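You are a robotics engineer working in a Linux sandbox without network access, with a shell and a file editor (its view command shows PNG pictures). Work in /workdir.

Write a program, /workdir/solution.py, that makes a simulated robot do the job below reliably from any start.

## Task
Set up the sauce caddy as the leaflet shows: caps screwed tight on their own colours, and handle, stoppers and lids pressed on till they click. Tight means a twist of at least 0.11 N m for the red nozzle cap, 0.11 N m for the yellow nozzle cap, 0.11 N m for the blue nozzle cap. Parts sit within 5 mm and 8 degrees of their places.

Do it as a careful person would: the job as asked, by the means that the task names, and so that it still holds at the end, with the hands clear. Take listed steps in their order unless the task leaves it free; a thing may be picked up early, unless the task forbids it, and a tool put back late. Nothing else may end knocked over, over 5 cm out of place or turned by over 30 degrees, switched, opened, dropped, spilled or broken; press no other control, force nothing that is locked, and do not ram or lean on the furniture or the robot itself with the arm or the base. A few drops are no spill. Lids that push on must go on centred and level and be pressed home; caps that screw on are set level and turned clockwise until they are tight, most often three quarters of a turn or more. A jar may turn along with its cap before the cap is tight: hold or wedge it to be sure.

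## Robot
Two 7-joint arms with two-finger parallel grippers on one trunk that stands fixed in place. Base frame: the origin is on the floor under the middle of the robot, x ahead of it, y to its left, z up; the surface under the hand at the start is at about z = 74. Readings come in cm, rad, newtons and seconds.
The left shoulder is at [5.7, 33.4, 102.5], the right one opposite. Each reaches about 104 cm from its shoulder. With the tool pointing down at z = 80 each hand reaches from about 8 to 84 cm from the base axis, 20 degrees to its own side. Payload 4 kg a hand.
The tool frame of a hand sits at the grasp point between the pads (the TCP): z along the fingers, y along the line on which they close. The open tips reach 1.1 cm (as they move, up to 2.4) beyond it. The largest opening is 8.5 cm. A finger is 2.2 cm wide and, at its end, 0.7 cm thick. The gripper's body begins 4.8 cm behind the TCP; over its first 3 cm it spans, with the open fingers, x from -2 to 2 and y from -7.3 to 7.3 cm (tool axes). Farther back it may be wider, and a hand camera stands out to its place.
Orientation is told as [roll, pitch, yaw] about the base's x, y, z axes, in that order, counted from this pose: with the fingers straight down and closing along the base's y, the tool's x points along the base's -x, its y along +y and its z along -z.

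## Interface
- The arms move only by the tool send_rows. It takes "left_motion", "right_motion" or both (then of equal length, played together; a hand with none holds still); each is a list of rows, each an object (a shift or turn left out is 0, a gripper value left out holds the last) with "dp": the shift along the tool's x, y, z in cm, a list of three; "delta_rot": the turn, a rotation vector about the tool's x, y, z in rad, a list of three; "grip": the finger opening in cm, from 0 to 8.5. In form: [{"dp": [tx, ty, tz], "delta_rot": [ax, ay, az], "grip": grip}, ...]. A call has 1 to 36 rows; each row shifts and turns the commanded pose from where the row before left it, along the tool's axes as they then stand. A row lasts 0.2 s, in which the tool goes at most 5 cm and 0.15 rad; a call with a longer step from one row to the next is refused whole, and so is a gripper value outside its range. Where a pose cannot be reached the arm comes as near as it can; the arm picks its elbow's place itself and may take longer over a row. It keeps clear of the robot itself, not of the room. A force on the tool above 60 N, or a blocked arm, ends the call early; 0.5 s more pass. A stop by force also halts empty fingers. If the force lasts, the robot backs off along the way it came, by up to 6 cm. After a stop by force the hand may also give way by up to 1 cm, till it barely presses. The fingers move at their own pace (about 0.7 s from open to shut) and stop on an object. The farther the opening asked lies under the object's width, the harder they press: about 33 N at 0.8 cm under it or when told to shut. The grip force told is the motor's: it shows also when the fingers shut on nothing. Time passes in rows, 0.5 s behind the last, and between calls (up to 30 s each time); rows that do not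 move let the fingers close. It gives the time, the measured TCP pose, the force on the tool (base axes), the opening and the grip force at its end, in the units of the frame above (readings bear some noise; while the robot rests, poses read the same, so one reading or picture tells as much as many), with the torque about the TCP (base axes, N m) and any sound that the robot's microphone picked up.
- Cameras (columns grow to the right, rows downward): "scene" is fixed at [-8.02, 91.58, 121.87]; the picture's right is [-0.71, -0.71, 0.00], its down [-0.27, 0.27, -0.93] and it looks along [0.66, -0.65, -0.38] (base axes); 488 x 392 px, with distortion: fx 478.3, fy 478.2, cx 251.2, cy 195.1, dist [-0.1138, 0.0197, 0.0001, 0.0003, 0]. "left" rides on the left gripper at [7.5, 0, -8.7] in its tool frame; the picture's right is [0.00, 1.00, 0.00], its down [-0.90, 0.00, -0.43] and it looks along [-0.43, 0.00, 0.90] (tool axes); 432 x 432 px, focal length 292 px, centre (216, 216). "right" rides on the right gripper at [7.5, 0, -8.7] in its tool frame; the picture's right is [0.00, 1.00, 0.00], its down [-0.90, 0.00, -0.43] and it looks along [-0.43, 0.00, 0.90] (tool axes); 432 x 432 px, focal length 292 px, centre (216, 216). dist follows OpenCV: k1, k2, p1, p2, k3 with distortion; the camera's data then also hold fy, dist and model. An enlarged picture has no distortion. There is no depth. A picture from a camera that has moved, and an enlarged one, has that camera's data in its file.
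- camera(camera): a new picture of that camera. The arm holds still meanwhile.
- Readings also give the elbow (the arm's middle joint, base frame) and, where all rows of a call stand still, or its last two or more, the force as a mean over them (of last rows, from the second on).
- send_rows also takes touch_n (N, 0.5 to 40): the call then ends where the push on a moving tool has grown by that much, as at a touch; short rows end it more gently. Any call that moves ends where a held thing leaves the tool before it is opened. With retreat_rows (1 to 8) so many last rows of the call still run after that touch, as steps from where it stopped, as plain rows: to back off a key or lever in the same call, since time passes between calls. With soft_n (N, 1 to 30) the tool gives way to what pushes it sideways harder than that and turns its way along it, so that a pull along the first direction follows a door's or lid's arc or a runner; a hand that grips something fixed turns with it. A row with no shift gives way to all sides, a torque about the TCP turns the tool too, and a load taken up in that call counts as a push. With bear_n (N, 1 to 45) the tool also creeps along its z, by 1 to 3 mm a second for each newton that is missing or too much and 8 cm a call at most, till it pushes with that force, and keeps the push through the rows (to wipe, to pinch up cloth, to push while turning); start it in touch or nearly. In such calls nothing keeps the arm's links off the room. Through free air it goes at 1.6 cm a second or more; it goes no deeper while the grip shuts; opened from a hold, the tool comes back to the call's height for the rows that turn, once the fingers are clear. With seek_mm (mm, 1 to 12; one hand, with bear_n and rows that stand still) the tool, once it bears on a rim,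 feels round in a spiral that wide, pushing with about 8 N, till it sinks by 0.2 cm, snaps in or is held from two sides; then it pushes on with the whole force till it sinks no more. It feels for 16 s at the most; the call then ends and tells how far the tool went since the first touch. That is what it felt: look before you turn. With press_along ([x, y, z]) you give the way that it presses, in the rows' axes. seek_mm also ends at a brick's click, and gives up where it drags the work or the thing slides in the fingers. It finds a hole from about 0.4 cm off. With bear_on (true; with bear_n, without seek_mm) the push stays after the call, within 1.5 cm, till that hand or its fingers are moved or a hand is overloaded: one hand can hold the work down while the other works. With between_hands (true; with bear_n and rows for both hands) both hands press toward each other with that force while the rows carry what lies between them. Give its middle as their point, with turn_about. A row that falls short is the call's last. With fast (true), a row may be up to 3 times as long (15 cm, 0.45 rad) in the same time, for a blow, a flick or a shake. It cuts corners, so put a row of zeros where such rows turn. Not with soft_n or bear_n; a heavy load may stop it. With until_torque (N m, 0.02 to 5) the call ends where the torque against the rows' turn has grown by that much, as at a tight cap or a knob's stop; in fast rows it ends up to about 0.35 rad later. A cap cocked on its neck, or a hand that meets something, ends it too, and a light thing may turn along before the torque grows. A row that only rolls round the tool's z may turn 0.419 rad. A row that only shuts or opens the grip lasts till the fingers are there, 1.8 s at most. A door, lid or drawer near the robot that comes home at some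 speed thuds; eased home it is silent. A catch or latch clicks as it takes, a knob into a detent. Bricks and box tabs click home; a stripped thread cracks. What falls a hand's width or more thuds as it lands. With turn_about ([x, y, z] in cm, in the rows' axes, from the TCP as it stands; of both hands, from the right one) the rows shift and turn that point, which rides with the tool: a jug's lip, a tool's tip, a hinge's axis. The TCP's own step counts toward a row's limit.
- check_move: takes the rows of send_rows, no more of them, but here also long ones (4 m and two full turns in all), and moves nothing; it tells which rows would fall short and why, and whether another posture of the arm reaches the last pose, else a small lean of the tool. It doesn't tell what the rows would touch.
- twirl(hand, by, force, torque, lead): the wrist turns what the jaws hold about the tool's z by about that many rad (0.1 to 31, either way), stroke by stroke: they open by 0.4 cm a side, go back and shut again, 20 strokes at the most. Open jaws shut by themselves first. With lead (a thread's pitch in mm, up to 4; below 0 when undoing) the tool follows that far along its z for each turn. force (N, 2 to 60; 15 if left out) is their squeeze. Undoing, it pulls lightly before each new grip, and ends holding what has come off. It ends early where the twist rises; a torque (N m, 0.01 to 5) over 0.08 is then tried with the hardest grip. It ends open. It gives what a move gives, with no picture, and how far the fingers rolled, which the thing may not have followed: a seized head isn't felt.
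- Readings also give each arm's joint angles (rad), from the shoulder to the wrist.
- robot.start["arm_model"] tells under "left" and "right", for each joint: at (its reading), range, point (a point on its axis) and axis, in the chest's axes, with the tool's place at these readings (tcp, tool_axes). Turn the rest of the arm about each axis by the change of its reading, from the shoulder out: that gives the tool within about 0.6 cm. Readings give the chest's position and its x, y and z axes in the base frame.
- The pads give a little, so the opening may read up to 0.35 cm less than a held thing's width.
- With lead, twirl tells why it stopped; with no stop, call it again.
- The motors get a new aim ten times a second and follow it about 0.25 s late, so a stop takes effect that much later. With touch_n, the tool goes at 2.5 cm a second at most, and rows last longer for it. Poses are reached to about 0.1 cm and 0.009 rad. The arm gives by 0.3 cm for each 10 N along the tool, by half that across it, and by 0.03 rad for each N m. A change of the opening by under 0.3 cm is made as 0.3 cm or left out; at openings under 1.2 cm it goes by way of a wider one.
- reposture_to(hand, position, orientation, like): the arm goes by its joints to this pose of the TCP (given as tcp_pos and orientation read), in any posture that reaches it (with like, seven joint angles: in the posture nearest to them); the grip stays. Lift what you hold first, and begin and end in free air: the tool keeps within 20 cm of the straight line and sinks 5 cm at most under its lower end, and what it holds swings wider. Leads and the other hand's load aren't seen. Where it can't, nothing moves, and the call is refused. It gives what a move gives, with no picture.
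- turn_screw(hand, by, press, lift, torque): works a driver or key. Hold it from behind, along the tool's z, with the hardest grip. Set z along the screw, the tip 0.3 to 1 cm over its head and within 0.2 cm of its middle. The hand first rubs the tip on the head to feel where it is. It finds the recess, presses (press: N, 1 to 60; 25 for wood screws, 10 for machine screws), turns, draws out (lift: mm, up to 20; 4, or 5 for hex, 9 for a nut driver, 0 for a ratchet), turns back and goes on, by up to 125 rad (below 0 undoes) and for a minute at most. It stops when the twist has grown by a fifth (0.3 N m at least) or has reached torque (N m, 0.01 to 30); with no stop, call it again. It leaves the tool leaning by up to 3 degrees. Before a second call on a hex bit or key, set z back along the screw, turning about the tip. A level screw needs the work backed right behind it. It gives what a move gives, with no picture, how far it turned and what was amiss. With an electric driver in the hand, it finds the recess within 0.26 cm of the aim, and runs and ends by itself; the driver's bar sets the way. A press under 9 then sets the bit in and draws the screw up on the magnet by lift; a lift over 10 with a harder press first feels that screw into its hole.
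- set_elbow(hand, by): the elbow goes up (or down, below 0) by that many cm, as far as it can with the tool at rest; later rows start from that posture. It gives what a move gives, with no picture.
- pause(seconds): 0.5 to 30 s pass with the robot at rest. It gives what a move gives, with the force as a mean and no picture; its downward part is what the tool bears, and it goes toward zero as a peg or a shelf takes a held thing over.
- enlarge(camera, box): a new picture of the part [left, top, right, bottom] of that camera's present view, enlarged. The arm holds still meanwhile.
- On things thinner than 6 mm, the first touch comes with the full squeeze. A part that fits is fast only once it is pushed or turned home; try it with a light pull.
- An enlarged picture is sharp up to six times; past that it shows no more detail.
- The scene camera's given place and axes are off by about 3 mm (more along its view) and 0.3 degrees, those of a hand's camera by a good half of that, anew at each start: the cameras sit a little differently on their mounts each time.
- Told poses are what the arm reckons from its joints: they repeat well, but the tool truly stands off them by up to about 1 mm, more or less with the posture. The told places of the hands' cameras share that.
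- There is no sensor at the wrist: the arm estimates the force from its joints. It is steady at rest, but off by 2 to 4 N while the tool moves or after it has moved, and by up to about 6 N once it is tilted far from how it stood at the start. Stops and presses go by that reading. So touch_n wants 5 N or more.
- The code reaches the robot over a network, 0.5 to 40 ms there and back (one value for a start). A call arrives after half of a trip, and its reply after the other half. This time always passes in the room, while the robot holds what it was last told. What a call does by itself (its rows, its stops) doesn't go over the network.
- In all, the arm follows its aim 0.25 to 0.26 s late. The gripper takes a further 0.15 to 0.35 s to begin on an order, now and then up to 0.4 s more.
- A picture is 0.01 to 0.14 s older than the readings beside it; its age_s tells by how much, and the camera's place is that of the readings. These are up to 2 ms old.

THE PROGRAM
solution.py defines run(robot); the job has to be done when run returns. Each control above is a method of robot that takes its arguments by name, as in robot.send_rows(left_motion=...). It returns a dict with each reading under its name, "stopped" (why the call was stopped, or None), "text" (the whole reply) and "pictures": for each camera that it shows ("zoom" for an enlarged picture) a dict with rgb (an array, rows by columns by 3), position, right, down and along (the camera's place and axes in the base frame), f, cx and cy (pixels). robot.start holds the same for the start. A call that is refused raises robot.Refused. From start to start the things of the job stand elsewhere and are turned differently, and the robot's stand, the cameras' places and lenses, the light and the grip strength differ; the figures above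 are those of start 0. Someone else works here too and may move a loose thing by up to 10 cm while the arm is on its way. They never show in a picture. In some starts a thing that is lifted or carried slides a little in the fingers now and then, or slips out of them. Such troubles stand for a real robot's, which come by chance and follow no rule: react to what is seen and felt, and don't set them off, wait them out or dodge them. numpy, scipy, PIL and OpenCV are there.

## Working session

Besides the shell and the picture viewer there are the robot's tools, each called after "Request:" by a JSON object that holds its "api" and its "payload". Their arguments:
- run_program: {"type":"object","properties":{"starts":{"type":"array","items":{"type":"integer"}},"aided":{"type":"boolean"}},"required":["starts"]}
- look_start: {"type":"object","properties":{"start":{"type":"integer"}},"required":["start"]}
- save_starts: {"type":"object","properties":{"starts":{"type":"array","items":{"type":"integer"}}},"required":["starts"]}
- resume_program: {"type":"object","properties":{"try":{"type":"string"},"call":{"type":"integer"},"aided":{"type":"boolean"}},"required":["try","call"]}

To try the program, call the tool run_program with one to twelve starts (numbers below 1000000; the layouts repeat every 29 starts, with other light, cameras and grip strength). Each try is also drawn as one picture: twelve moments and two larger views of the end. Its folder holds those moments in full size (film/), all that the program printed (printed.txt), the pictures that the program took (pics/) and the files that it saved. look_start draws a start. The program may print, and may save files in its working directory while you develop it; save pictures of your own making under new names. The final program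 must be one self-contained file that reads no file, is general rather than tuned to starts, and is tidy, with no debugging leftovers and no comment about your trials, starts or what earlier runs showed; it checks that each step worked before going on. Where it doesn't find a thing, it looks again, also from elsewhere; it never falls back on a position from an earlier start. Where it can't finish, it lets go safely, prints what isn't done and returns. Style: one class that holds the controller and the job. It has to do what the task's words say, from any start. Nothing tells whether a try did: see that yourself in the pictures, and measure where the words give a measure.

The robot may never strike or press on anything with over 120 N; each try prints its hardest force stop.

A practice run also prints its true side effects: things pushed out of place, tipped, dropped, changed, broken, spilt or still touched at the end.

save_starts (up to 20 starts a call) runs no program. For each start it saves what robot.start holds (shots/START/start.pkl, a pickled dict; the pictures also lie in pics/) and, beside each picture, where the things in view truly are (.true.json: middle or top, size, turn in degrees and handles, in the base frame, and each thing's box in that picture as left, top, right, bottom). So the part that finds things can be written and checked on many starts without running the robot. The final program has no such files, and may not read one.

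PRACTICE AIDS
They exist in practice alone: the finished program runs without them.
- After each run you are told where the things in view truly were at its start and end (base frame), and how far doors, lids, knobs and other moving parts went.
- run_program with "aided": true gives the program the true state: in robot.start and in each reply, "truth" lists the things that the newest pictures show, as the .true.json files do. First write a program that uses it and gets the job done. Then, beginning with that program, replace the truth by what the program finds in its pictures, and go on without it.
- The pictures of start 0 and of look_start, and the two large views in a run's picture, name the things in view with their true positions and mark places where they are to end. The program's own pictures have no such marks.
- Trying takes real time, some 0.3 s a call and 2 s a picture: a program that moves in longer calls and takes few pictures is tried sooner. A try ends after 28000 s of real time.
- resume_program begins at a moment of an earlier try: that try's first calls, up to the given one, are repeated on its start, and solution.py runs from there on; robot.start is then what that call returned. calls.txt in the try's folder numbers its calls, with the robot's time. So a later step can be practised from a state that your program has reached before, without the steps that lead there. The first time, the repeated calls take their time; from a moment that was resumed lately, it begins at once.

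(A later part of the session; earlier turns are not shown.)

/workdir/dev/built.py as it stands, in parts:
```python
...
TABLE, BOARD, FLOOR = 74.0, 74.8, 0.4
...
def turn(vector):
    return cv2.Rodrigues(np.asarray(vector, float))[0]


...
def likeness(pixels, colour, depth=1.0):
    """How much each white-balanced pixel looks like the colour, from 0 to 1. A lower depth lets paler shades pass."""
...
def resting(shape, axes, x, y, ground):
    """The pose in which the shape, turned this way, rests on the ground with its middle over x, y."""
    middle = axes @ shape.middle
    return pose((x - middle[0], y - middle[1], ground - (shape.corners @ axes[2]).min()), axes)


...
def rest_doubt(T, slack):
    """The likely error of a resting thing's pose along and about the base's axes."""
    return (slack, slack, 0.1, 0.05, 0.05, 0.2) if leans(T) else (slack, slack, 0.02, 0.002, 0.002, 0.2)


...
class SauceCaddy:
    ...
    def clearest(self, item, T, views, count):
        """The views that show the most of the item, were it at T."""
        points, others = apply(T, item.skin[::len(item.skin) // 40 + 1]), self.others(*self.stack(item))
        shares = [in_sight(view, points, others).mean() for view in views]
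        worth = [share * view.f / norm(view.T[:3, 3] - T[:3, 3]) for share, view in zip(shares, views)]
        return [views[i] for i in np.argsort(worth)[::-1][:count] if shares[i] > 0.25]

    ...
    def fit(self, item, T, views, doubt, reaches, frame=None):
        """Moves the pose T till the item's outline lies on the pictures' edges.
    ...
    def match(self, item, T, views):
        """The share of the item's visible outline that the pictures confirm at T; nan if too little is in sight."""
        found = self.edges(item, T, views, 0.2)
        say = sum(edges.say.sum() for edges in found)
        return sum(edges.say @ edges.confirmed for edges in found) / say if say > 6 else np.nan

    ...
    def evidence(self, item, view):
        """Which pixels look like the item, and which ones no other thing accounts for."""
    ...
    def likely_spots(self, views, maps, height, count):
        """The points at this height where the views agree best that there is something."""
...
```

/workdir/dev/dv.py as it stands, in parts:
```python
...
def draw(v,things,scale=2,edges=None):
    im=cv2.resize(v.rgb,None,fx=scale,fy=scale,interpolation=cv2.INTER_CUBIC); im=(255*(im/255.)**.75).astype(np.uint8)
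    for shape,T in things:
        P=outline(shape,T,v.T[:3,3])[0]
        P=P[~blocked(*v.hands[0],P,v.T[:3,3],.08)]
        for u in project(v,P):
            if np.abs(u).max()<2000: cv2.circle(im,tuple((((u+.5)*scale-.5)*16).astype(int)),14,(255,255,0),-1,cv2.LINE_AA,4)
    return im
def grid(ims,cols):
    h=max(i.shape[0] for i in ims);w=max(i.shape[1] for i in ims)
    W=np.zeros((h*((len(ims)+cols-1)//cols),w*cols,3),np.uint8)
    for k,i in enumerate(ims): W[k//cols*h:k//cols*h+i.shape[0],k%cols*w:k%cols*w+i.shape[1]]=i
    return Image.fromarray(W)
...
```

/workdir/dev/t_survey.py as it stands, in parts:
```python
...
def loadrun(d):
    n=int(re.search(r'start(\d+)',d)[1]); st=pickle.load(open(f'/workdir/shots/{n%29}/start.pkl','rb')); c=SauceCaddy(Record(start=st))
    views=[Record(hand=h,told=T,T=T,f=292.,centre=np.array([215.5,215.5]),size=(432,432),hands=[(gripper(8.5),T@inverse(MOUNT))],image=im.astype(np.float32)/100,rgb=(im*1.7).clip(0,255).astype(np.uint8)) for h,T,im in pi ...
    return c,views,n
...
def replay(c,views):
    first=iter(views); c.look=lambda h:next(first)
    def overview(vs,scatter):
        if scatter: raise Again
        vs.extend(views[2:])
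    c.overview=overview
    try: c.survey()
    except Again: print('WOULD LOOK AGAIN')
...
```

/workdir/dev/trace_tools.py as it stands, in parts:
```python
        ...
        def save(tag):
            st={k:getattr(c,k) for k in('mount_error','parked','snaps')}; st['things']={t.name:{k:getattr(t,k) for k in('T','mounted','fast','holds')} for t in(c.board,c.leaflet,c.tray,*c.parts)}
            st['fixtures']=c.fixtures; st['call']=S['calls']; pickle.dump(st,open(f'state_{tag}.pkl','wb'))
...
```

Request:
{"api": "run_program", "payload": {"starts": [0,1,7,14,6,10], "aided": true}}

```text
start 0: the program ran to its end; ended at 1347 s after 856 calls; force stops 0; side effects: none; picture: runs/016_start0/film.png
truly, at the start (base frame, cm): short orange divider middle [73.5, -6.3, 76.8], turned -78.0 degrees; short orange divider middle [76.5, -21.0, 76.8], turned -78.0 degrees; chilli sauce bottle middle [56.2, 42.6, 80.7], turned 176.0 degrees; peanut sauce bottle middle [58.0, 61.0, 76.5], turned 12.0 degrees; sweet soy sauce bottle middle [52.5, 23.3, 80.7], turned -32.0 degrees; green topping jar middle [52.4, -8.6, 78.2], turned -112.0 degrees; pink topping jar middle [64.5, -17.3, 78.2], turned -157.0 degrees; steel pepper shaker middle [66.9, -27.0, 79.2], turned 90.0 degrees; black carrying handle middle [69.6, -14.7, 81.0], turned -78.0 degrees; red nozzle cap middle [40.1, 10.8, 76.6], turned -121.0 degrees; red tip stopper middle [50.1, 4.9, 75.8], turned -8.0 degrees; yellow nozzle cap middle [43.7, 18.1, 76.9], turned 10.0 degrees; yellow tip stopper middle [50.0, 49.7, 75.8], turned 8.0 degrees; blue nozzle cap middle [43.5, 33.6, 76.9], turned 74.0 degrees; blue tip stopper middle [65.0, 41.9, 75.8], turned -81.0 degrees; green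 jar lid middle [54.9, -34.4, 75.4], turned -40.0 degrees
truly, at the end (base frame, cm): short orange divider middle [60.2, 7.3, 77.2], turned -169.0 degrees; short orange divider middle [59.0, 13.1, 77.2], turned 11.0 degrees; chilli sauce bottle middle [61.3, 16.5, 81.1], turned 130.0 degrees; peanut sauce bottle middle [62.6, 10.7, 81.1], turned -60.0 degrees; sweet soy sauce bottle middle [63.8, 5.0, 81.1], turned 73.0 degrees; green topping jar middle [55.5, 15.7, 78.6], turned -106.0 degrees; pink topping jar middle [57.9, 3.4, 78.6], turned -105.0 degrees; steel pepper shaker middle [56.7, 9.6, 79.6], turned 76.0 degrees; black carrying handle middle [59.6, 10.2, 81.4], turned -79.0 degrees; red nozzle cap middle [61.3, 16.5, 88.0], turned -40.0 degrees; red tip stopper middle [61.3, 16.5, 89.7], turned -137.0 degrees; yellow nozzle cap middle [62.6, 10.7, 88.0], turned -25.0 degrees; yellow tip stopper middle [62.6, 10.7, 89.7], turned -174.0 degrees; blue nozzle cap middle [63.8, 5.0, 88.0], turned 32.0 degrees; blue tip stopper middle [63.8, 5.0, 89.7], turned 54.0 degrees; green jar lid middle [55.5, 15.7, 81.7], turned 11.0 degrees
Setback: the soy bottle slipped out of the hand.
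The caddy is set up.
real 1849 s, robot 1347 s, calls 856

start 1: the program ran to its end; ended at 1356 s after 805 calls; force stops 0; side effects: none; picture: runs/016_start1/film.png
truly, at the start (base frame, cm): short orange divider middle [68.8, -0.3, 76.8], turned -76.0 degrees; short orange divider middle [72.5, -14.8, 76.8], turned -76.0 degrees; chilli sauce bottle middle [43.9, 46.5, 80.7], turned -135.0 degrees; peanut sauce bottle middle [53.8, 42.9, 80.7], turned -167.0 degrees; sweet soy sauce bottle middle [63.5, 23.1, 80.7], turned -165.0 degrees; green topping jar middle [37.5, 19.0, 78.2], turned -117.0 degrees; pink topping jar middle [42.0, -3.8, 78.2], turned -67.0 degrees; steel pepper shaker middle [60.8, -33.5, 76.2], turned -166.0 degrees; black carrying handle middle [65.3, -8.9, 81.0], turned -76.0 degrees; red nozzle cap middle [46.2, 56.5, 76.9], turned 158.0 degrees; red tip stopper middle [64.3, 15.4, 75.8], turned -22.0 degrees; yellow nozzle cap middle [56.3, 34.8, 76.9], turned -141.0 degrees; yellow tip stopper middle [57.6, 60.4, 74.8], turned 162.0 degrees; blue nozzle cap middle [30.7, 31.3, 76.6], turned -37.0 degrees; blue tip stopper middle [59.3, 53.8, 74.8], turned -76.0 degrees; green jar lid middle [46.6, -18.8, 75.6], turned -152.0 degrees
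truly, at the end (base frame, cm): short orange divider middle [54.7, 12.7, 77.2], turned -165.0 degrees; short orange divider middle [53.2, 18.5, 77.2], turned 15.0 degrees; chilli sauce bottle middle [55.4, 22.1, 81.1], turned 46.0 degrees; peanut sauce bottle middle [57.0, 16.4, 81.1], turned -53.0 degrees; sweet soy sauce bottle middle [58.4, 10.7, 81.1], turned -21.0 degrees; green topping jar middle [49.5, 20.7, 78.6], turned 92.0 degrees; pink topping jar middle [52.6, 9.0, 78.6], turned -22.0 degrees; steel pepper shaker middle [51.1, 14.9, 79.6], turned 177.0 degrees; black carrying handle middle [54.0, 15.6, 81.4], turned -75.0 degrees; red nozzle cap middle [55.4, 22.1, 88.0], turned -132.0 degrees; red tip stopper middle [55.4, 22.1, 89.7], turned -173.0 degrees; yellow nozzle cap middle [57.0, 16.4, 88.0], turned 4.0 degrees; yellow tip stopper middle [57.0, 16.4, 89.7], turned 150.0 degrees; blue nozzle cap middle [58.4, 10.8, 88.0], turned -180.0 degrees; blue tip stopper middle [58.4, 10.8, 89.7], turned -60.0 degrees; green jar lid middle [49.5, 20.7, 81.7], turned -89.0 degrees
The caddy is set up.
real 1838 s, robot 1356 s, calls 805

start 7: the program ran to its end; ended at 891 s after 556 calls; force stops 0; side effects: none; picture: runs/016_start7/film.png
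truly, at the start (base frame, cm): short orange divider middle [56.8, -19.0, 76.8], turned -86.0 degrees; short orange divider middle [57.8, -33.9, 76.8], turned -86.0 degrees; chilli sauce bottle middle [33.1, 38.6, 80.7], turned 174.0 degrees; peanut sauce bottle middle [26.2, 27.5, 80.7], turned 41.0 degrees; sweet soy sauce bottle middle [47.6, 17.7, 80.7], turned -15.0 degrees; green topping jar middle [44.4, -19.5, 78.2], turned -143.0 degrees; pink topping jar middle [37.3, -47.8, 76.4], turned 8.0 degrees; steel pepper shaker middle [43.9, -42.5, 79.2], turned 161.0 degrees; black carrying handle middle [51.8, -26.8, 81.0], turned -86.0 degrees; red nozzle cap middle [58.0, 28.5, 76.6], turned 176.0 degrees; red tip stopper middle [53.4, 23.3, 75.8], turned 26.0 degrees; yellow nozzle cap middle [54.5, 6.7, 76.9], turned 99.0 degrees; yellow tip stopper middle [35.3, 27.2, 75.8], turned 76.0 degrees; blue nozzle cap middle [26.5, 0.3, 76.7], turned 57.0 degrees; blue tip stopper middle [26.3, 39.8, 75.8], turned 108.0 degrees; green jar lid middle [28.4, -26.1, 75.4], turned 24.0 degrees
truly, at the end (base frame, cm): short orange divider middle [45.2, -3.7, 77.2], turned -176.0 degrees; short orange divider middle [44.8, 2.3, 77.2], turned 4.0 degrees; chilli sauce bottle middle [33.1, 38.6, 80.7], turned 174.0 degrees; peanut sauce bottle middle [26.2, 27.5, 80.7], turned 41.0 degrees; sweet soy sauce bottle middle [47.6, 17.7, 80.7], turned -15.0 degrees; green topping jar middle [44.4, -19.5, 78.2], turned -143.0 degrees; pink topping jar middle [37.3, -47.8, 76.4], turned 8.0 degrees; steel pepper shaker middle [43.9, -42.5, 79.2], turned 161.0 degrees; black carrying handle middle [51.8, -26.8, 81.0], turned -86.0 degrees; red nozzle cap middle [58.0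, 28.5, 76.6], turned 176.0 degrees; red tip stopper middle [53.4, 23.3, 75.8], turned 26.0 degrees; yellow nozzle cap middle [54.5, 6.7, 76.9], turned 99.0 degrees; yellow tip stopper middle [35.3, 27.2, 75.8], turned 76.0 degrees; blue nozzle cap middle [26.5, 0.3, 76.7], turned 57.0 degrees; blue tip stopper middle [26.3, 39.8, 75.8], turned 108.0 degrees; green jar lid middle [28.4, -26.1, 75.4], turned 24.0 degrees
Setback: the right divider slipped out of the hand.
Setback: the handle is nowhere to be seen.
Setback: the handle is nowhere to be seen.
Setback: the handle is nowhere to be seen.
Setback: the handle is nowhere to be seen.
real 889 s, robot 891 s, calls 556

start 14: the program ran to its end; ended at 349 s after 242 calls; force stops 0; side effects: none; picture: runs/016_start14/film.png
truly, at the start (base frame, cm): short orange divider middle [81.8, -16.8, 76.8], turned -81.0 degrees; short orange divider middle [84.0, -31.7, 76.8], turned -81.0 degrees; chilli sauce bottle middle [54.7, 23.0, 80.7], turned -168.0 degrees; peanut sauce bottle middle [66.9, 40.0, 80.7], turned 107.0 degrees; sweet soy sauce bottle middle [70.5, 14.7, 80.7], turned -118.0 degrees; green topping jar middle [65.7, -17.6, 78.2], turned 102.0 degrees; pink topping jar middle [67.9, -38.6, 78.2], turned -82.0 degrees; steel pepper shaker middle [54.1, -15.2, 79.2], turned -161.0 degrees; black carrying handle middle [77.5, -25.1, 81.0], turned -81.0 degrees; red nozzle cap middle [51.0, 9.3, 76.9], turned 153.0 degrees; red tip stopper middle [63.5, -12.2, 75.8], turned -180.0 degrees; yellow nozzle cap middle [59.5, 16.2, 76.9], turned 149.0 degrees; yellow tip stopper middle [47.5, 38.9, 75.8], turned 68.0 degrees; blue nozzle cap middle [77.6, 36.2, 76.6],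 turned 103.0 degrees; blue tip stopper middle [61.9, 34.3, 75.8], turned -134.0 degrees; green jar lid middle [58.9, -34.0, 75.6], turned -68.0 degrees
truly, at the end (base frame, cm): short orange divider middle [66.4, 2.3, 77.2], turned -174.0 degrees; short orange divider middle [80.8, -33.3, 76.8], turned -84.0 degrees; chilli sauce bottle middle [53.9, 22.6, 80.7], turned -171.0 degrees; peanut sauce bottle middle [66.8, 39.0, 80.7], turned 104.0 degrees; sweet soy sauce bottle middle [69.3, 13.6, 80.7], turned -120.0 degrees; green topping jar middle [63.1, -18.4, 78.2], turned 99.0 degrees; pink topping jar middle [64.4, -39.5, 78.2], turned -85.0 degrees; steel pepper shaker middle [51.6, -15.5, 79.2], turned -163.0 degrees; black carrying handle middle [74.2, -26.5, 81.0], turned -84.0 degrees; red nozzle cap middle [49.6, 9.1, 76.9], turned 151.0 degrees; red tip stopper middle [61.2, -12.9, 75.8], turned 178.0 degrees; yellow nozzle cap middle [58.4, 15.6, 76.9], turned 147.0 degrees; yellow tip stopper middle [47.4, 38.8, 75.8], turned 66.0 degrees; blue nozzle cap middle [77.6, 35.1, 76.6], turned 110.0 degrees; blue tip stopper middle [61.6, 33.6, 75.8], turned -136.0 degrees; green jar lid middle [55.7, -34.5, 75.6], turned -70.0 degrees
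Setback: the right hand met something on its way.
Setback: no grasp takes the right divider to its place.
Setback: no grasp takes the right divider to its place.
Setback: no grasp takes the right divider to its place.
Setback: no grasp takes the right divider to its place.
real 342 s, robot 349 s, calls 242

start 6: the program ran to its end; ended at 1297 s after 749 calls; force stops 0; side effects: caddy yellow bottle is still touched; picture: runs/016_start6/film.png
truly, at the start (base frame, cm): short orange divider middle [55.6, -24.8, 76.8], turned -92.0 degrees; short orange divider middle [55.0, -39.8, 76.8], turned -92.0 degrees; chilli sauce bottle middle [70.0, 23.2, 76.3], turned 83.0 degrees; peanut sauce bottle middle [44.1, 28.8, 80.7], turned 157.0 degrees; sweet soy sauce bottle middle [54.3, 12.9, 80.7], turned 133.0 degrees; green topping jar middle [56.8, -10.0, 78.2], turned 41.0 degrees; pink topping jar middle [34.7, -44.4, 78.2], turned 177.0 degrees; steel pepper shaker middle [41.8, -38.2, 79.2], turned 68.0 degrees; black carrying handle middle [49.8, -32.0, 81.0], turned -92.0 degrees; red nozzle cap middle [28.0, 9.3, 76.6], turned 126.0 degrees; red tip stopper middle [56.4, 1.4, 75.8], turned -51.0 degrees; yellow nozzle cap middle [40.4, 10.7, 76.9], turned -18.0 degrees; yellow tip stopper middle [31.8, 35.4, 75.8], turned -94.0 degrees; blue nozzle cap middle [27.0, 1.1, 76.5], turned -86.0 degrees; blue tip stopper middle [52.6, 35.8, 75.8], turned -37.0 degrees; green jar lid middle [32.4, -35.6, 75.6], turned -172.0 degrees
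truly, at the end (base frame, cm): short orange divider middle [45.8, -8.3, 77.2], turned 177.0 degrees; short orange divider middle [46.1, -2.3, 77.2], turned -3.0 degrees; chilli sauce bottle middle [49.3, 0.4, 81.1], turned 76.0 degrees; peanut sauce bottle middle [44.2, -7.0, 98.6], turned -67.0 degrees; sweet soy sauce bottle middle [48.6, -11.5, 81.1], turned -144.0 degrees; green topping jar middle [56.8, -10.0, 78.2], turned 41.0 degrees; pink topping jar middle [34.7, -44.4, 78.2], turned 177.0 degrees; steel pepper shaker middle [41.8, -38.2, 79.2], turned 68.0 degrees; black carrying handle middle [45.9, -5.3, 81.4], turned 87.0 degrees; red nozzle cap middle [27.9, 9.3, 76.6], turned 127.0 degrees; red tip stopper middle [56.4, 1.4, 75.8], turned -51.0 degrees; yellow nozzle cap middle [44.2, -7.0, 105.4], turned -112.0 degrees; yellow tip stopper middle [31.8, 35.4, 75.8], turned -94.0 degrees; blue nozzle cap middle [27.0, 1.1, 76.5], turned -86.0 degrees; blue tip stopper middle [52.6, 35.8, 75.8], turned -37.0 degrees; green jar lid middle [32.4, -35.6, 75.6], turned -172.0 degrees
Setback: it found no way there; nothing moved.
Setback: it found no way there; nothing moved.
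Setback: it found no way there; nothing moved.
Setback: it found no way there; nothing moved.
Setback: the right hand cannot take the peanut bottle over.
real 1723 s, robot 1297 s, calls 749

start 10: the program ran to its end; ended at 1465 s after 888 calls; force stops 0; side effects: none; picture: runs/016_start10/film.png
truly, at the start (base frame, cm): short orange divider middle [65.2, -31.7, 76.8], turned -101.0 degrees; short orange divider middle [62.4, -46.5, 76.8], turned -101.0 degrees; chilli sauce bottle middle [70.3, 12.6, 80.7], turned -101.0 degrees; peanut sauce bottle middle [72.3, 37.9, 76.5], turned -16.0 degrees; sweet soy sauce bottle middle [72.9, 4.4, 80.7], turned 55.0 degrees; green topping jar middle [41.6, -22.5, 78.2], turned -57.0 degrees; pink topping jar middle [52.8, -36.7, 78.2], turned 116.0 degrees; steel pepper shaker middle [47.7, -59.1, 76.2], turned 166.0 degrees; black carrying handle middle [58.4, -38.1, 81.0], turned -101.0 degrees; red nozzle cap middle [66.9, 23.0, 76.9], turned 173.0 degrees; red tip stopper middle [46.6, 3.6, 75.8], turned -82.0 degrees; yellow nozzle cap middle [59.3, 9.6, 76.9], turned 73.0 degrees; yellow tip stopper middle [58.8, 27.4, 75.8], turned -161.0 degrees; blue nozzle cap middle [49.5, 30.1, 76.9], turned 14.0 degrees; blue tip stopper middle [77.2, 16.3, 75.8], turned 34.0 degrees; green jar lid middle [40.4, -33.0, 75.6], turned 36.0 degrees
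truly, at the end (base frame, cm): short orange divider middle [58.2, -14.0, 77.2], turned 169.0 degrees; short orange divider middle [59.4, -8.1, 77.2], turned -11.0 degrees; chilli sauce bottle middle [62.8, -5.8, 81.1], turned 150.0 degrees; peanut sauce bottle middle [61.9, -11.6, 81.1], turned 11.0 degrees; sweet soy sauce bottle middle [60.6, -17.4, 81.1], turned -63.0 degrees; green topping jar middle [56.8, -4.5, 78.6], turned -15.0 degrees; pink topping jar middle [54.8, -16.3, 78.6], turned -133.0 degrees; steel pepper shaker middle [55.8, -10.5, 79.6], turned 25.0 degrees; black carrying handle middle [58.8, -11.0, 81.4], turned 79.0 degrees; red nozzle cap middle [62.8, -5.8, 88.0], turned 171.0 degrees; red tip stopper middle [62.8, -5.8, 89.7], turned -172.0 degrees; yellow nozzle cap middle [61.9, -11.6, 88.0], turned 74.0 degrees; yellow tip stopper middle [61.9, -11.6, 89.7], turned -169.0 degrees; blue nozzle cap middle [60.6, -17.4, 88.0], turned 89.0 degrees; blue tip stopper middle [60.6, -17.4, 89.7], turned 16.0 degrees; green jar lid middle [56.8, -4.5, 81.7], turned 128.0 degrees
The caddy is set up.
real 2005 s, robot 1465 s, calls 888
```

```bash
cd /workdir/dev; python3 rep.py ../runs/016_start{0,1,10} | cut -c1-260
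```

```text
== ../runs/016_start0 END 1848.782875776291 1347.3
126 [peanut bottle] = next_move {hand=left width=4.96 tilt=-1.57 tool=[58.35 59.83 77.40|t0 y102] local=[4.70 0.00 0.92|t90 y0] cost=2.85 goal=None} 2.9s
453 [blue cap] = refit soy bottle True m0.54 [63.85 4.83 75.25|t0 y72] err 0.05,-0.07,0.10 t0/0
475 [blue cap] #475 send_ l n6  t789 [63.90 5.03 93.07|t0 y162] w0.0 F[0.3, 0.9, 0.0] stopped in row 5 (left hand): the held thing left the tool; the commanded pose is now the measured o
475 [blue cap] ! pick RuntimeError('the soy bottle slipped out of the hand')
475 [blue cap] ! screw RuntimeError('the soy bottle slipped out of the hand')
475 [blue cap] > recover False @1105s
478 [blue cap] > relocate soy bottle False @1108s
488 [blue cap] > relocate blue cap False @1120s
twist ['6.213 /4 stopped: the twist at the wrist rose to the torque as', '0.11', '0.035 /2 stopped: the twist at the wrist rose to the torque as', '0.34', '5.742 /4 stopped: the twist at the wrist rose to the torque as', '0.22', '2.653 /3 stopped: the twist at
snaps [('123', '30'), ('608', '18'), ('645', '18'), ('680', '30'), ('802', '30'), ('840', '30')]
== ../runs/016_start1 END 1838.0475506782532 1355.9
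223 [yellow cap] = refit peanut bottle True m0.46 [56.79 16.45 75.25|t0 y35] err -0.01,-0.05,0.10 t0/0
513 [yellow stopper] = next_move {hand=left width=1.65 tilt=-1.05 tool=[58.09 61.74 76.86|t30 y72] local=[1.13 0.00 3.00|t60 y0] cost=4.67 goal=[56.91 16.44 88.61|t0 y35]} 1.1s
535 [yellow stopper] = refit yellow stopper True m0.88 [57.36 16.91 88.61|t0 y45] err 0.46,0.51,-0.19 t0/0
583 [blue stopper] = next_move {hand=left width=1.65 tilt=1.30 tool=[60.27 54.03 76.84|t16 y-167] local=[-1.40 0.00 2.49|t74 y-0] cost=5.62 goal=[58.33 10.77 88.61|t0 y135]} 7.3s
620 [shaker] = next_move {hand=right width=4.56 tilt=-1.57 tool=[61.13 -34.70 77.07|t0 y-76] local=[5.70 0.00 0.79|t90 y0] cost=2.36 goal=None} 3.0s
twist ['5.672 /4 stopped: the twist at the wrist rose to the torque as', '0.21', '6.091 /4 stopped: the twist at the wrist rose to the torque as', '0.60', '5.864 /4 stopped: the twist at the wrist rose to the torque as', '0.57']
snaps [('128', '30'), ('545', '18'), ('580', '30'), ('617', '30'), ('751', '30'), ('789', '18')]
== ../runs/016_start10 END 2005.1731798648834 1465.1
124 [peanut bottle] = next_move {hand=left width=4.96 tilt=-1.57 tool=[71.98 36.65 77.40|t0 y74] local=[4.70 0.00 0.92|t90 y0] cost=2.01 goal=None} 2.9s
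313 [yellow cap] #313 CHECK left hand would fall short: row 13 (row 13: joint 5 at its end (1 is at the shoulder); short by 3.1 cm and 0.087 rad; another posture of the arm reaches the last pose)
322 [yellow cap] > reposture left [30.00 54.00 108.00|t0 y92] @712s
349 [red cap] = refit red cap False m0.00 [66.90 22.90 74.80|t0 y-42] err 4.50,-4.60,0.00 t0/0
349 [red cap] > relocate red cap @785s
548 [blue cap] #548 CHECK left hand would fall short: row 13 (row 13: joint 5 at its end (1 is at the shoulder); short by 3.0 cm and 0.087 rad; another posture of the arm reaches the last pose)
557 [blue cap] > reposture left [30.00 54.00 108.00|t0 y92] @1332s
599 [yellow stopper] = refit yellow stopper True m0.81 [61.70 -11.84 88.61|t0 y-41] err -0.10,-0.24,-0.19 t0/0
698 [shaker] = next_move {hand=right width=4.56 tilt=-1.57 tool=[47.38 -60.32 77.07|t0 y-103] local=[5.70 0.00 0.79|t90 y0] cost=2.40 goal=None} 3.0s
twist ['5.812 /5 stopped: the twist at the wrist rose to the torque as', '0.33', '6.144 /5 stopped: the twist at the wrist rose to the torque as', '0.30', '5.76 /4 stopped: the twist at the wrist rose to the torque ask', '0.41']
snaps [('121', '30'), ('615', '-'), ('653', '30'), ('695', '30'), ('823', '30'), ('868', '30')]
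```

```bash
cd /workdir/dev && grep -n "STATE\|^ *! " ../runs/016_start14/log.txt | cut -c1-200 | head -30; awk '/STATE left divider/,/> recover/' ../runs/016_start14/log.txt | cut -c1-230
```

```text
52:STATE left divider after call 45
68:    ! place RuntimeError('the right hand met something on its way')
69:  ! bring RuntimeError('the right hand met something on its way')
130:STATE right divider after call 108
156:    ! next_move RuntimeError('no grasp takes the right divider to its place')
157:  ! bring RuntimeError('no grasp takes the right divider to its place')
173:    ! next_move RuntimeError('no grasp takes the right divider to its place')
174:  ! bring RuntimeError('no grasp takes the right divider to its place')
219:    ! next_move RuntimeError('no grasp takes the right divider to its place')
220:  ! bring RuntimeError('no grasp takes the right divider to its place')
265:    ! next_move RuntimeError('no grasp takes the right divider to its place')
266:  ! bring RuntimeError('no grasp takes the right divider to its place')
STATE left divider after call 45
> persist left divider @77s
  > bring left divider @77s
    = next_move {hand=right width=0.40 tilt=0.17 tool=[81.54 -16.33 79.49|t14 y101] local=[-0.39 -0.00 4.69|t10 y90] cost=4.60 goal=[67.93 3.34 75.20|t0 y99]} 0.3s
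    > pick left divider {hand=right width=0.40 tilt=0.17 tool=[81.54 -16.33 79.49|t14 y101] local=[-0.39 -0.00 4.69|t10 y90] cost=4.60 goal=[67.93 3.34 75.20|t0 y99]} @77s
      #46 send_ r n1  t72 [81.81 -34.21 105.00|t20 y-159] w2.12 F[-3.1, 1.4, 0.7] q3,5,6,7=[-0.0, 0.0, 1.5, 0.4] 
      #48 send_ r n20  t77 [79.96 -15.42 87.25|t14 y100] w2.12 F[-1.5, 0.8, 0.8] q3,5,6,7=[0.3, -0.1, 1.4, -1.7] 
      #49 camera
      = refit left divider True m0.99 [81.65 -16.76 74.80|t0 y9] err -0.15,0.04,-0.00 t0/0 
      #51 send_ r n10 {'touch_n': 10} t81 [81.59 -16.37 79.38|t13 y100] w2.12 F[-2.1, 1.3, 2.1] q3,5,6,7=[0.2, -0.1, 1.3, -1.7] 
      #52 send_ r n2  t82 [81.56 -16.34 79.49|t14 y100] w2.12 F[-1.1, 0.9, 2.5] q3,5,6,7=[0.2, -0.1, 1.3, -1.7] 
      #53 send_ r n1  t83 [81.09 -16.41 79.54|t13 y100] w0.53 F[-5.7, 0.5, 2.1] q3,5,6,7=[0.2, -0.1, 1.3, -1.7] 
      #55 send_ r n4  t84 [81.11 -16.41 79.56|t12 y100] w0.53 F[-2.0, 3.0, -6.8] q3,5,6,7=[0.2, -0.1, 1.4, -1.7] 
    = pick True 23.4s
    > place right None @100s
      #57 send_ r n24  t86 [79.14 -17.48 79.93|t12 y99] w0.47 F[-6.5, -1.3, -2.4] q3,5,6,7=[0.3, -0.1, 1.4, -1.7] stops so far: 1 stopped in row 4 (right hand): the arm was blocked; the commanded pose is now the me
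    ! place RuntimeError('the right hand met something on its way')
  ! bring RuntimeError('the right hand met something on its way')
  > recover False @106s
```

```bash
cd /workdir/runs/016_start14 && ls; ls film pics | head -60; sed -n 46,62p calls.txt | cut -c1-420; sed -n 70,130p log.txt | cut -c1-220
```

```text
calls.txt
film
film.png
fit0049_refit.jpg
fit0061_refit_load.jpg
fit0069_refit.jpg
fit0079_refit.jpg
fit0087_refit.jpg
fit0098_refit.jpg
fit0098_refit_load.jpg
fit0101_refit.jpg
fit0101_refit_load.jpg
fit0108_refit.jpg
fit0115_refit.jpg
fit0188_refit.jpg
fit0242_refit.jpg
fits.pkl
log.txt
pics
printed.txt
round0079.pkl
round0125.pkl
round0134.pkl
round0143.pkl
round0197.pkl
solution.py
state_left_divider.pkl
state_right_divider.pkl
views.pkl
film:
00_0s.png
01_19s.png
02_42s.png
03_72s.png
04_99s.png
05_123s.png
06_148s.png
07_176s.png
08_211s.png
09_248s.png
10_297s.png
11_349s.png

pics:
000_left.json
000_left.png
000_right.json
000_right.png
000_scene.json
000_scene.png
001_left.json
001_left.png
002_right.json
002_right.png
009_left.json
009_left.png
013_left.json
013_left.png
016_left.json
016_left.png
020_left.json
020_left.png
023_left.json
023_left.png
027_left.json
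027_left.png
034_right.json
034_right.png
039_right.json
039_right.png
042_right.json
042_right.png
046_right.json
046_right.png
049_right.json
049_right.png
053_right.json
053_right.png
058_right.json
058_right.png
072_right.json
072_right.png
081_right.json
081_right.png
086_right.json
086_right.png
089_right.json
089_right.png
093_right.json
46 72.2 s send_rows
47 72.3 s check_move
48 76.8 s send_rows
49 76.8 s camera
50 76.9 s check_move
51 80.8 s send_rows
52 81.7 s send_rows
53 82.8 s send_rows
54 82.9 s check_move
55 84.2 s send_rows
56 84.3 s check_move
57 85.6 s send_rows
58 85.8 s check_move
59 93.5 s send_rows
60 94.2 s send_rows
61 94.2 s camera
62 94.3 s check_move
  > recover False @106s
    > put_down right False @106s
      > place right [54.59 -1.69 74.80|t0 y9] @106s
        #59 send_ r n36  t94 [54.41 -2.56 83.05|t8 y-80] w0.4 F[-1.1, 1.9, 2.0] q3,5,6,7=[-0.5, 0.3, 0.9, 1.0] stops so far: 1
        #60 send_ r n1  t94 [54.38 -2.59 83.02|t8 y-80] w0.4 F[-1.7, 1.6, 1.5] q3,5,6,7=[-0.5, 0.3, 0.9, 1.0] stops so far: 1
        #61 camera
        = refit_load left divider True m0.93 [54.32 -2.13 78.20|t1 y-170] err -0.09,0.06,-0.00 t1/3 [-0.23 -0.01 4.84|t8 y90]
        #63 send_ r n3 {'touch_n': 8} t96 [54.67 -2.08 82.11|t8 y-81] w0.4 F[-2.3, 1.8, 2.5] q3,5,6,7=[-0.4, 0.3, 0.9, 1.0] stops so far: 1
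        #65 send_ r n8 {'touch_n': 7} t98 [54.66 -2.00 79.63|t8 y-81] w0.4 F[-0.8, 0.4, 2.7] q3,5,6,7=[-0.4, 0.3, 0.9, 1.0] stops so far: 1 stopped in row 8 (right hand): the force on the tool changed by as much as was a
        > release right False @126s
          #66 send_ r n1  t99 [54.68 -1.99 79.66|t8 y-81] w1.2 F[-0.8, 0.3, 3.0] q3,5,6,7=[-0.4, 0.3, 0.9, 1.0] stops so far: 1
          #68 send_ r n7  t101 [54.92 -3.05 87.64|t8 y-81] w1.2 F[-1.7, -0.2, 1.5] q3,5,6,7=[-0.5, 0.2, 1.0, 1.0] stops so far: 1
          #69 camera
          = refit left divider True m1.00 [54.59 -1.53 74.80|t0 y-171] err -0.11,0.07,-0.00 t0/0 
  > relocate left divider False @130s
    #70 send_ r n1  t103 [54.90 -3.04 87.62|t8 y-81] w8.53 F[-1.7, -0.2, 1.5] q3,5,6,7=[-0.5, 0.2, 1.0, 1.0] stops so far: 1
    #72 send_ r n16  t107 [50.88 0.02 104.97|t0 y-23] w8.53 F[-1.2, -1.2, 0.8] q3,5,6,7=[-0.7, 0.4, 1.6, 1.9] stops so far: 1
    #73 camera
    #75 send_ r n15  t111 [54.76 2.45 104.89|t0 y-92] w8.53 F[-2.5, -0.6, -0.3] q3,5,6,7=[-0.4, 0.3, 1.7, 0.8] stops so far: 1
    #76 camera
    #78 send_ r n15  t114 [58.31 -0.18 105.05|t0 y-161] w8.53 F[-2.7, 1.1, 1.0] q3,5,6,7=[-0.2, 0.1, 1.7, -0.3] stops so far: 1
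    #79 camera
    = refit tray True m0.86 [66.49 -0.49 74.80|t0 y6]  
    > identify left divider (view,view,view) @141s
      = seek left divider q0.97 [54.56 -1.53 74.80|t0 y9] 0.3s
    = identify True 0.3s
  > bring left divider @141s
    = next_move {hand=left width=0.40 tilt=0 tool=[54.56 -1.53 79.34|t0 y99] local=[-0.00 -0.00 4.54|t0 y90] cost=1.21 goal=[66.16 2.44 75.20|t0 y96]} 0.0s
    > pick left divider {hand=left width=0.40 tilt=0 tool=[54.56 -1.53 79.34|t0 y99] local=[-0.00 -0.00 4.54|t0 y90] cost=1.21 goal=[66.16 2.44 75.20|t0 y96]} @141s
      #81 send_ r n18  t119 [29.99 -54.00 107.84|t0 y-92] w8.53 F[-1.9, 3.0, 0.3] q3,5,6,7=[0.1, -0.0, 1.4, 2.3] stops so far: 1
      #82 repos r n0  t123 [30.00 -53.99 108.01|t0 y-92] w8.53 F[-2.5, 1.3, -0.6] q3,5,6,7=[-1.5, 0.2, 1.4, 2.0] stops so far: 1
      #83 send_ l n1  t125 [30.03 54.00 108.00|t0 y92] w2.08 F[0.7, 0.2, 2.8] q3,5,6,7=[-1.4, 0.2, 1.4, 2.0] stops so far: 1
      #85 send_ l n30  t132 [54.59 -1.50 87.27|t0 y99] w2.12 F[1.1, 1.9, 2.0] q3,5,6,7=[-0.8, 0.6, 1.3, 0.4] stops so far: 1
      #86 set_e l n0 {'by': np.float64(3.5465533264431235)} t133 [54.59 -1.54 87.34|t0 y99] w2.12 F[1.1, -0.1, 0.9] q3,5,6,7=[-0.4, 0.3, 1.2, 0.6] stops so far: 1
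      #87 camera
      = refit left divider True m1.00 [54.71 -1.59 74.80|t0 y9] err 0.01,0.01,-0.00 t0/0 
      #89 send_ l n10 {'touch_n': 10} t137 [54.73 -1.50 79.29|t0 y99] w2.12 F[1.1, 2.0, 1.4] q3,5,6,7=[-0.4, 0.3, 1.0, 0.6] stops so far: 1
      #90 send_ l n2  t138 [54.73 -1.74 79.42|t0 y99] w2.12 F[0.6, 1.6, 0.5] q3,5,6,7=[-0.4, 0.3, 1.0, 0.6] stops so far: 1
      #91 send_ l n2  t139 [54.75 -1.50 79.30|t0 y99] w2.12 F[-0.4, 0.7, 1.1] q3,5,6,7=[-0.4, 0.3, 1.0, 0.6] stops so far: 1
      #92 send_ l n2  t140 [54.68 -1.60 79.29|t0 y99] w2.12 F[-0.1, 0.2, 1.9] q3,5,6,7=[-0.4, 0.3, 1.0, 0.6] stops so far: 1
      #93 send_ l n1  t141 [54.65 -1.58 79.34|t0 y98] w0.4 F[-0.2, -0.5, 1.4] q3,5,6,7=[-0.4, 0.4, 1.0, 0.6] stops so far: 1
      #95 send_ l n4  t143 [54.77 -1.63 81.89|t0 y99] w0.4 F[-0.2, 0.4, 0.0] q3,5,6,7=[-0.4, 0.3, 1.1, 0.6] stops so far: 1
    = pick True 23.3s
    > place left None @164s
      #97 send_ l n24  t148 [66.06 2.44 85.61|t0 y-174] w0.4 F[0.7, 0.4, -0.8] q3,5,6,7=[-0.1, 0.1, 1.4, -0.6] stops so far: 1
      #98 camera
      = refit_load left divider True m1.00 [66.01 2.48 81.09|t1 y96] err 0.02,0.06,-0.01 t1/1 [-0.03 -0.01 4.53|t0 y90]
      = refit tray True m0.93 [66.64 -0.57 74.81|t0 y6]  
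      #100 send_ l n4 {'touch_n': 8} t150 [66.30 2.30 84.53|t0 y-174] w0.4 F[1.0, 0.7, 0.9] q3,5,6,7=[-0.1, 0.1, 1.3, -0.6] stops so far: 1
      #101 camera
      = refit_load left divider True m0.96 [66.29 2.32 80.01|t0 y96] err -0.01,0.01,0.01 t0/0 [-0.02 -0.01 4.52|t0 y90]
      = refit tray True m0.96 [66.67 -0.57 74.82|t0 y6]  
      #102 send_ l n2  t151 [66.43 2.34 84.44|t0 y-174] w0.4 F[0.0, 0.3, 1.8] q3,5,6,7=[-0.1, 0.1, 1.3, -0.6] stops so far: 1
      #104 send_ l n13 {'touch_n': 7} t154 [66.38 2.37 79.72|t1 y-174] w0.4 F[0.8, 1.4, 2.3] q3,5,6,7=[-0.1, 0.1, 1.2, -0.6] stops so far: 1 stopped in row 13 (left hand): the force on the tool changed by as much as was 
      > release left True @184s
        #105 send_ l n1  t155 [66.38 2.37 79.71|t1 y-174] w1.2 F[1.0, 1.3, 1.7] q3,5,6,7=[-0.1, 0.1, 1.2, -0.6] stops so far: 1
        #107 send_ l n7  t157 [66.38 2.46 87.65|t1 y-174] w1.2 F[-0.5, 1.0, 1.6] q3,5,6,7=[-0.1, 0.1, 1.4, -0.6] stops so far: 1
        #108 camera
        = refit tray True m0.97 [66.67 -0.60 74.82|t0 y6]  
        = refit left divider True m1.00 [66.34 2.30 75.22|t0 y96] err -0.06,0.01,0.02 t0/0 
STATE right divider after call 108
```

```bash
cd /workdir/runs/016_start14 && python3 -c "
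from PIL import Image
a=[Image.open(f).convert('RGB') for f in ('film/03_72s.png','film/04_99s.png','fit0049_refit.jpg')]
print([i.size for i in a])
W=sum(i.width for i in a); im=Image.new('RGB',(W,max(i.height for i in a))); x=0
for i in a: im.paste(i,(x,0)); x+=i.width
im.save('/tmp/p.png')"
```

```text
[(640, 400), (640, 400), (648, 648)]
```

View /tmp/p.png

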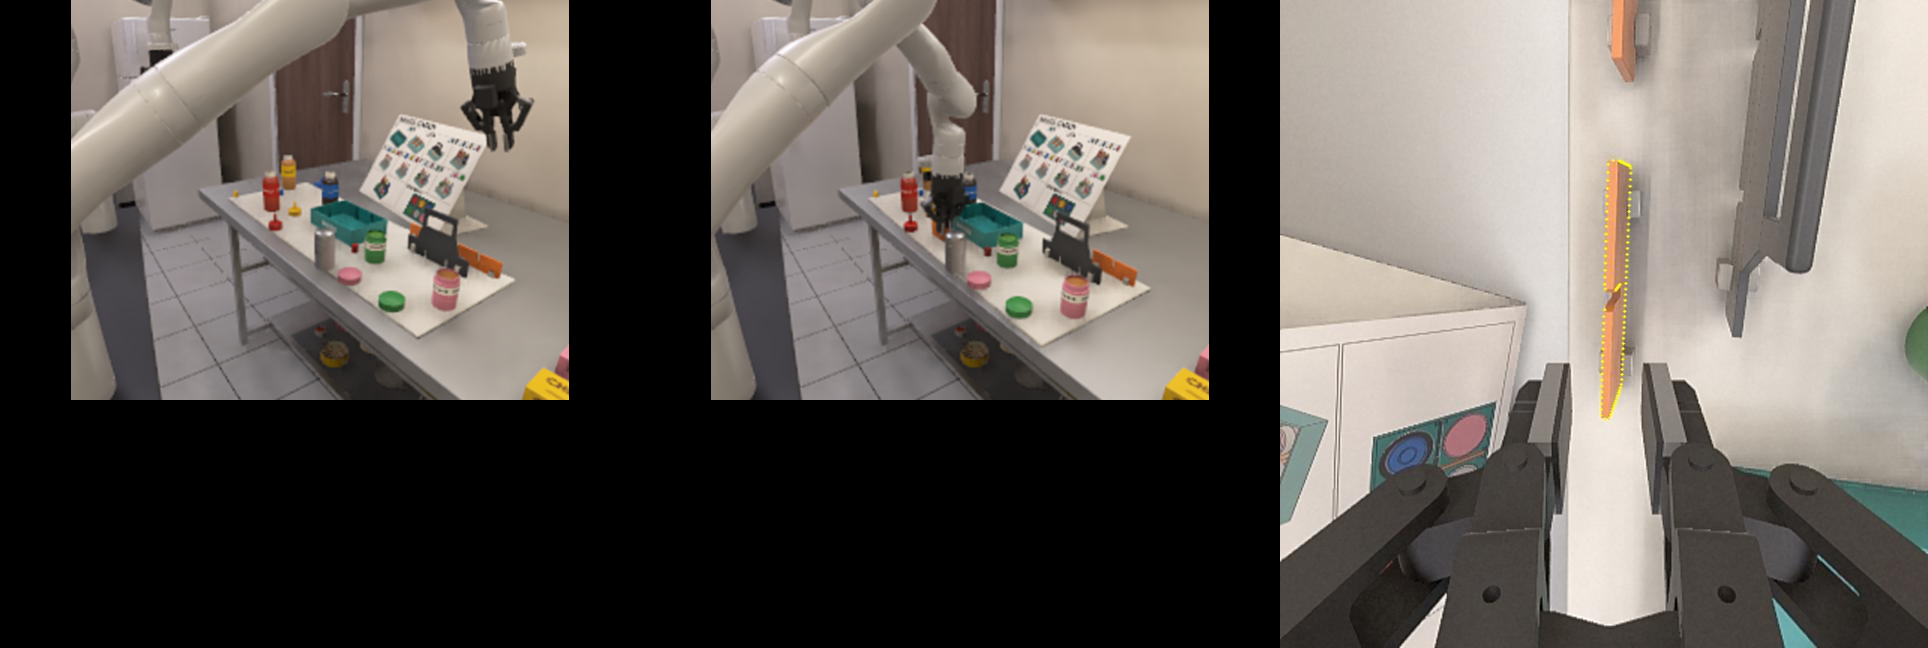

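```bash
cd /workdir/runs/016_start7 && grep -n "= seek\|STATE\|^ *! \|held thing\|CHECK" log.txt | cut -c1-200 | head -70
```

```text
8:  = seek tray q0.71 [45.14 -0.84 74.80|t0 y4] 0.2s
34:  = seek tray q0.57 [45.11 -0.73 74.80|t0 y4] 1.7s
35:  = seek peanut bottle q0.82 [26.25 27.52 74.80|t0 y-12] 1.2s
36:  = seek chilli bottle q0.89 [33.25 38.60 74.80|t0 y-18] 0.9s
37:  = seek left divider q0.84 [57.76 -33.98 74.80|t0 y4] 1.1s
38:  = seek right divider q0.79 [56.80 -19.03 74.80|t0 y4] 1.0s
39:  = seek green jar q0.78 [44.41 -19.55 74.80|t0 y-109] 0.9s
40:  = seek pink jar q0.76 [36.88 -44.48 76.44|t90 y-83] 4.3s
41:  = seek yellow cap q0.78 [54.53 6.70 74.80|t0 y-34] 1.1s
42:  = seek red cap q0.84 [57.45 28.45 74.54|t17 y2] 1.3s
43:  = seek blue cap q0.92 [27.26 0.32 74.72|t22 y-176] 1.2s
44:  = seek green lid q0.99 [28.66 -26.09 74.76|t18 y-174] 0.5s
45:  = seek pink lid q0.96 [31.25 -9.50 74.80|t0 y-104] 0.4s
46:  = seek yellow stopper q0.92 [35.36 27.19 74.80|t0 y-17] 2.3s
47:  = seek red stopper q0.98 [53.44 23.26 74.80|t0 y-69] 0.4s
48:  = seek blue stopper q0.96 [26.46 39.74 74.80|t0 y-115] 0.7s
49:  = seek handle q0.55 None 9.7s
50:  = seek soy bottle q0.55 None 4.7s
51:  = seek shaker q0.88 [43.94 -42.50 74.80|t0 y-154] 0.6s
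52:  = seek handle q0.48 None 4.3s
53:  = seek soy bottle q0.85 [47.61 17.66 74.80|t0 y-135] 0.8s
86:  = seek tray q0.83 [45.07 -0.74 74.80|t0 y4] 0.9s
87:  = seek handle q0.55 None 5.5s
88:  = seek handle q0.48 None 5.3s
120:  = seek tray q0.84 [45.07 -0.74 74.80|t0 y4] 1.0s
121:  = seek handle q0.55 None 7.5s
122:  = seek handle q0.48 None 6.1s
123:STATE left divider after call 136
152:STATE right divider after call 157
164:      #167 send_ r n4  t308 [56.84 -18.99 81.84|t0 y-86] w0.0 F[0.4, 1.1, -0.2] q3,5,6,7=[-0.7, 0.6, 1.0, 0.9] stopped in row 4 (right hand): the held thing left the tool; the commanded pose is no
165:    ! pick RuntimeError('the right divider slipped out of the hand')
166:  ! bring RuntimeError('the right divider slipped out of the hand')
181:      = seek right divider q0.93 [56.72 -18.94 74.80|t0 y4] 0.3s
210:STATE handle after call 202
246:      = seek handle q0.55 None 4.3s
280:      = seek handle q0.55 None 5.8s
282:  ! relocate RuntimeError('the handle is nowhere to be seen')
317:      = seek handle q0.55 None 5.0s
352:      = seek handle q0.55 None 6.2s
354:  ! relocate RuntimeError('the handle is nowhere to be seen')
389:      = seek handle q0.55 None 5.0s
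423:      = seek handle q0.55 None 6.5s
425:  ! relocate RuntimeError('the handle is nowhere to be seen')
460:      = seek handle q0.55 None 5.1s
494:      = seek handle q0.55 None 6.7s
496:  ! relocate RuntimeError('the handle is nowhere to be seen')
```

```bash
cd /workdir/dev && python3 rep.py ../runs/016_start6 | cut -c1-250 | awk '!s[substr($0,5,70)]++' | head -50
```

```text
== ../runs/016_start6   END 1722.5720708370209 1296.9
182 [handle] > relocate handle False @380s
289 [chilli bottle] = next_move {hand=left width=4.96 tilt=1.57 tool=[72.13 22.77 77.40|t0 y172] local=[-8.10 0.00 0.92|t90 y-0] cost=9.51 goal=[45.22 -23.44 74.80|t0 y-2]} 45.4s
299 [chilli bottle] #299 CHECK left hand would fall short: row 14, 15, 16 (row 14: the arm would meet the other arm; short by 1.0 cm and 0.035 rad; another posture of the arm reaches the last pose)
308 [chilli bottle] > reposture left [44.23 -23.57 85.22|t90 y-173] @671s
310 [chilli bottle] ! reposture Refused('it found no way there; nothing moved')
310 [chilli bottle] ! place Refused('it found no way there; nothing moved')
310 [chilli bottle] ! bring Refused('it found no way there; nothing moved')
310 [chilli bottle] > recover False @677s
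310 [chilli bottle] > put_down left False @677s
322 [chilli bottle] > relocate chilli bottle False @692s
332 [chilli bottle] = next_move {hand=left width=4.96 tilt=1.57 tool=[72.31 22.85 77.40|t0 y172] local=[-8.10 0.00 0.92|t90 y-0] cost=10.01 goal=[45.22 -23.44 74.80|t0 y-2]} 41.9s
342 [chilli bottle] #342 CHECK left hand would fall short: row 14, 15, 16 (row 14: the arm would meet the other arm; short by 1.1 cm and 0.035 rad; another posture of the arm reaches the last pose)
351 [chilli bottle] > reposture left [44.23 -23.57 85.25|t90 y-173] @807s
353 [chilli bottle] > recover False @815s
353 [chilli bottle] > put_down left False @815s
365 [chilli bottle] > relocate chilli bottle True @833s
416 [chilli bottle] = next_move {hand=left width=4.96 tilt=1.57 tool=[72.50 22.67 77.39|t10 y172] local=[-8.10 0.00 0.92|t90 y-0] cost=10.13 goal=[45.22 -23.44 74.80|t0 y-2]} 41.3s
430 [chilli bottle] #430 CHECK left hand would fall short: row 14, 15, 16 (row 14: the arm would meet the other arm; short by 1.3 cm and 0.035 rad; another posture of the arm reaches the last pose)
439 [chilli bottle] > reposture left [44.25 -23.58 85.18|t90 y-172] @1010s
441 [chilli bottle] > recover False @1016s
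441 [chilli bottle] > put_down left False @1016s
455 [chilli bottle] > relocate chilli bottle True @1033s
506 [chilli bottle] = next_move {hand=left width=4.96 tilt=1.57 tool=[72.67 22.21 77.39|t10 y173] local=[-8.10 0.00 0.92|t90 y-0] cost=10.81 goal=[45.22 -23.44 74.80|t0 y-2]} 46.1s
519 [chilli bottle] #519 CHECK left hand would fall short: row 14, 15, 16 (row 14: the arm would meet the other arm; short by 1.0 cm and 0.035 rad; another posture of the arm reaches the last pose)
528 [chilli bottle] > reposture left [44.23 -23.57 85.21|t90 y-173] @1194s
530 [chilli bottle] > recover False @1200s
530 [chilli bottle] > put_down left False @1200s
542 [chilli bottle] > relocate chilli bottle True @1213s
593 [chilli bottle] = next_move {hand=left width=4.96 tilt=1.57 tool=[72.93 21.69 77.40|t0 y174] local=[-8.10 0.00 0.92|t90 y-0] cost=9.25 goal=[47.01 21.52 74.80|t0 y-2]} 42.2s
610 [chilli bottle] = refit_load chilli bottle True m0.90 [46.72 21.11 76.97|t0 y-122] err -0.21,-0.32,0.02 t0/2 [-8.23 0.00 1.43|t90 y-180]
688 [yellow cap] = refit peanut bottle True m0.53 [49.04 -5.58 75.25|t0 y8] err 0.05,-0.07,0.10 t0/0
749 [yellow cap] ! take_over RuntimeError('the right hand cannot take the peanut bottle over')
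749 [yellow cap] ! screw RuntimeError('the right hand cannot take the peanut bottle over')
twist ['5.445 /4 stopped: the twist at the wrist rose to the torque as', '0.22']
snaps [('259', '30')]
```

```bash
cd /workdir/dev && export OMP_NUM_THREADS=1 && cat > /tmp/h.py <<'E'
import sys,warnings; sys.path.insert(0,'/workdir/dev'); warnings.simplefilter('ignore')
from t_survey import *
c,views,n=loadrun('../runs/016_start7'); replay(c,views); h=c.parts[2]
T=resting(h.shape,turn(Z*np.radians(4)),51.8,-26.8,BOARD); near=c.clearest(h,T,views,6)
T=c.fit(h,T,near,rest_doubt(T,1),(.5,.3,.2)); print('match',c.match(h,T,near),T[:3,3],h.T)
maps=[c.evidence(h,v) for v in views]; print(c.likely_spots(views,maps,80.7,12))
ims=[]
for v in near[:4]:
    i=next(k for k,w in enumerate(views) if w is v); ims+=[dv.draw(v,[(h.shape,T)],1)]
for v in near[:4]:
    i=next(k for k,w in enumerate(views) if w is v); ims+=[np.dstack([(likeness(v.image,'black')*255).astype(np.uint8),(maps[i][0]*255).astype(np.uint8),(maps[i][1]*100).astype(np.uint8)])]
dv.grid(ims,4).save('/tmp/p.png')
E
python3 /tmp/h.py
```

```text
WOULD LOOK AGAIN
match 0.722532484253574 [ 51.79633237 -26.89735659  74.79633667] None
[[ 23.5  -8.   80.7]
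 [ 22.5   7.   80.7]
 [ 21.   34.5  80.7]
 [ 20.5  37.5  80.7]
 [ 22.5  11.   80.7]
 [ 22.   14.5  80.7]
 [ 63.   59.   80.7]
 [ 65.  -57.5  80.7]
 [ 57.5  60.   80.7]
 [ 52.  -27.   80.7]
 [ 71.   44.   80.7]
 [ 25.5 -36.   80.7]]
```

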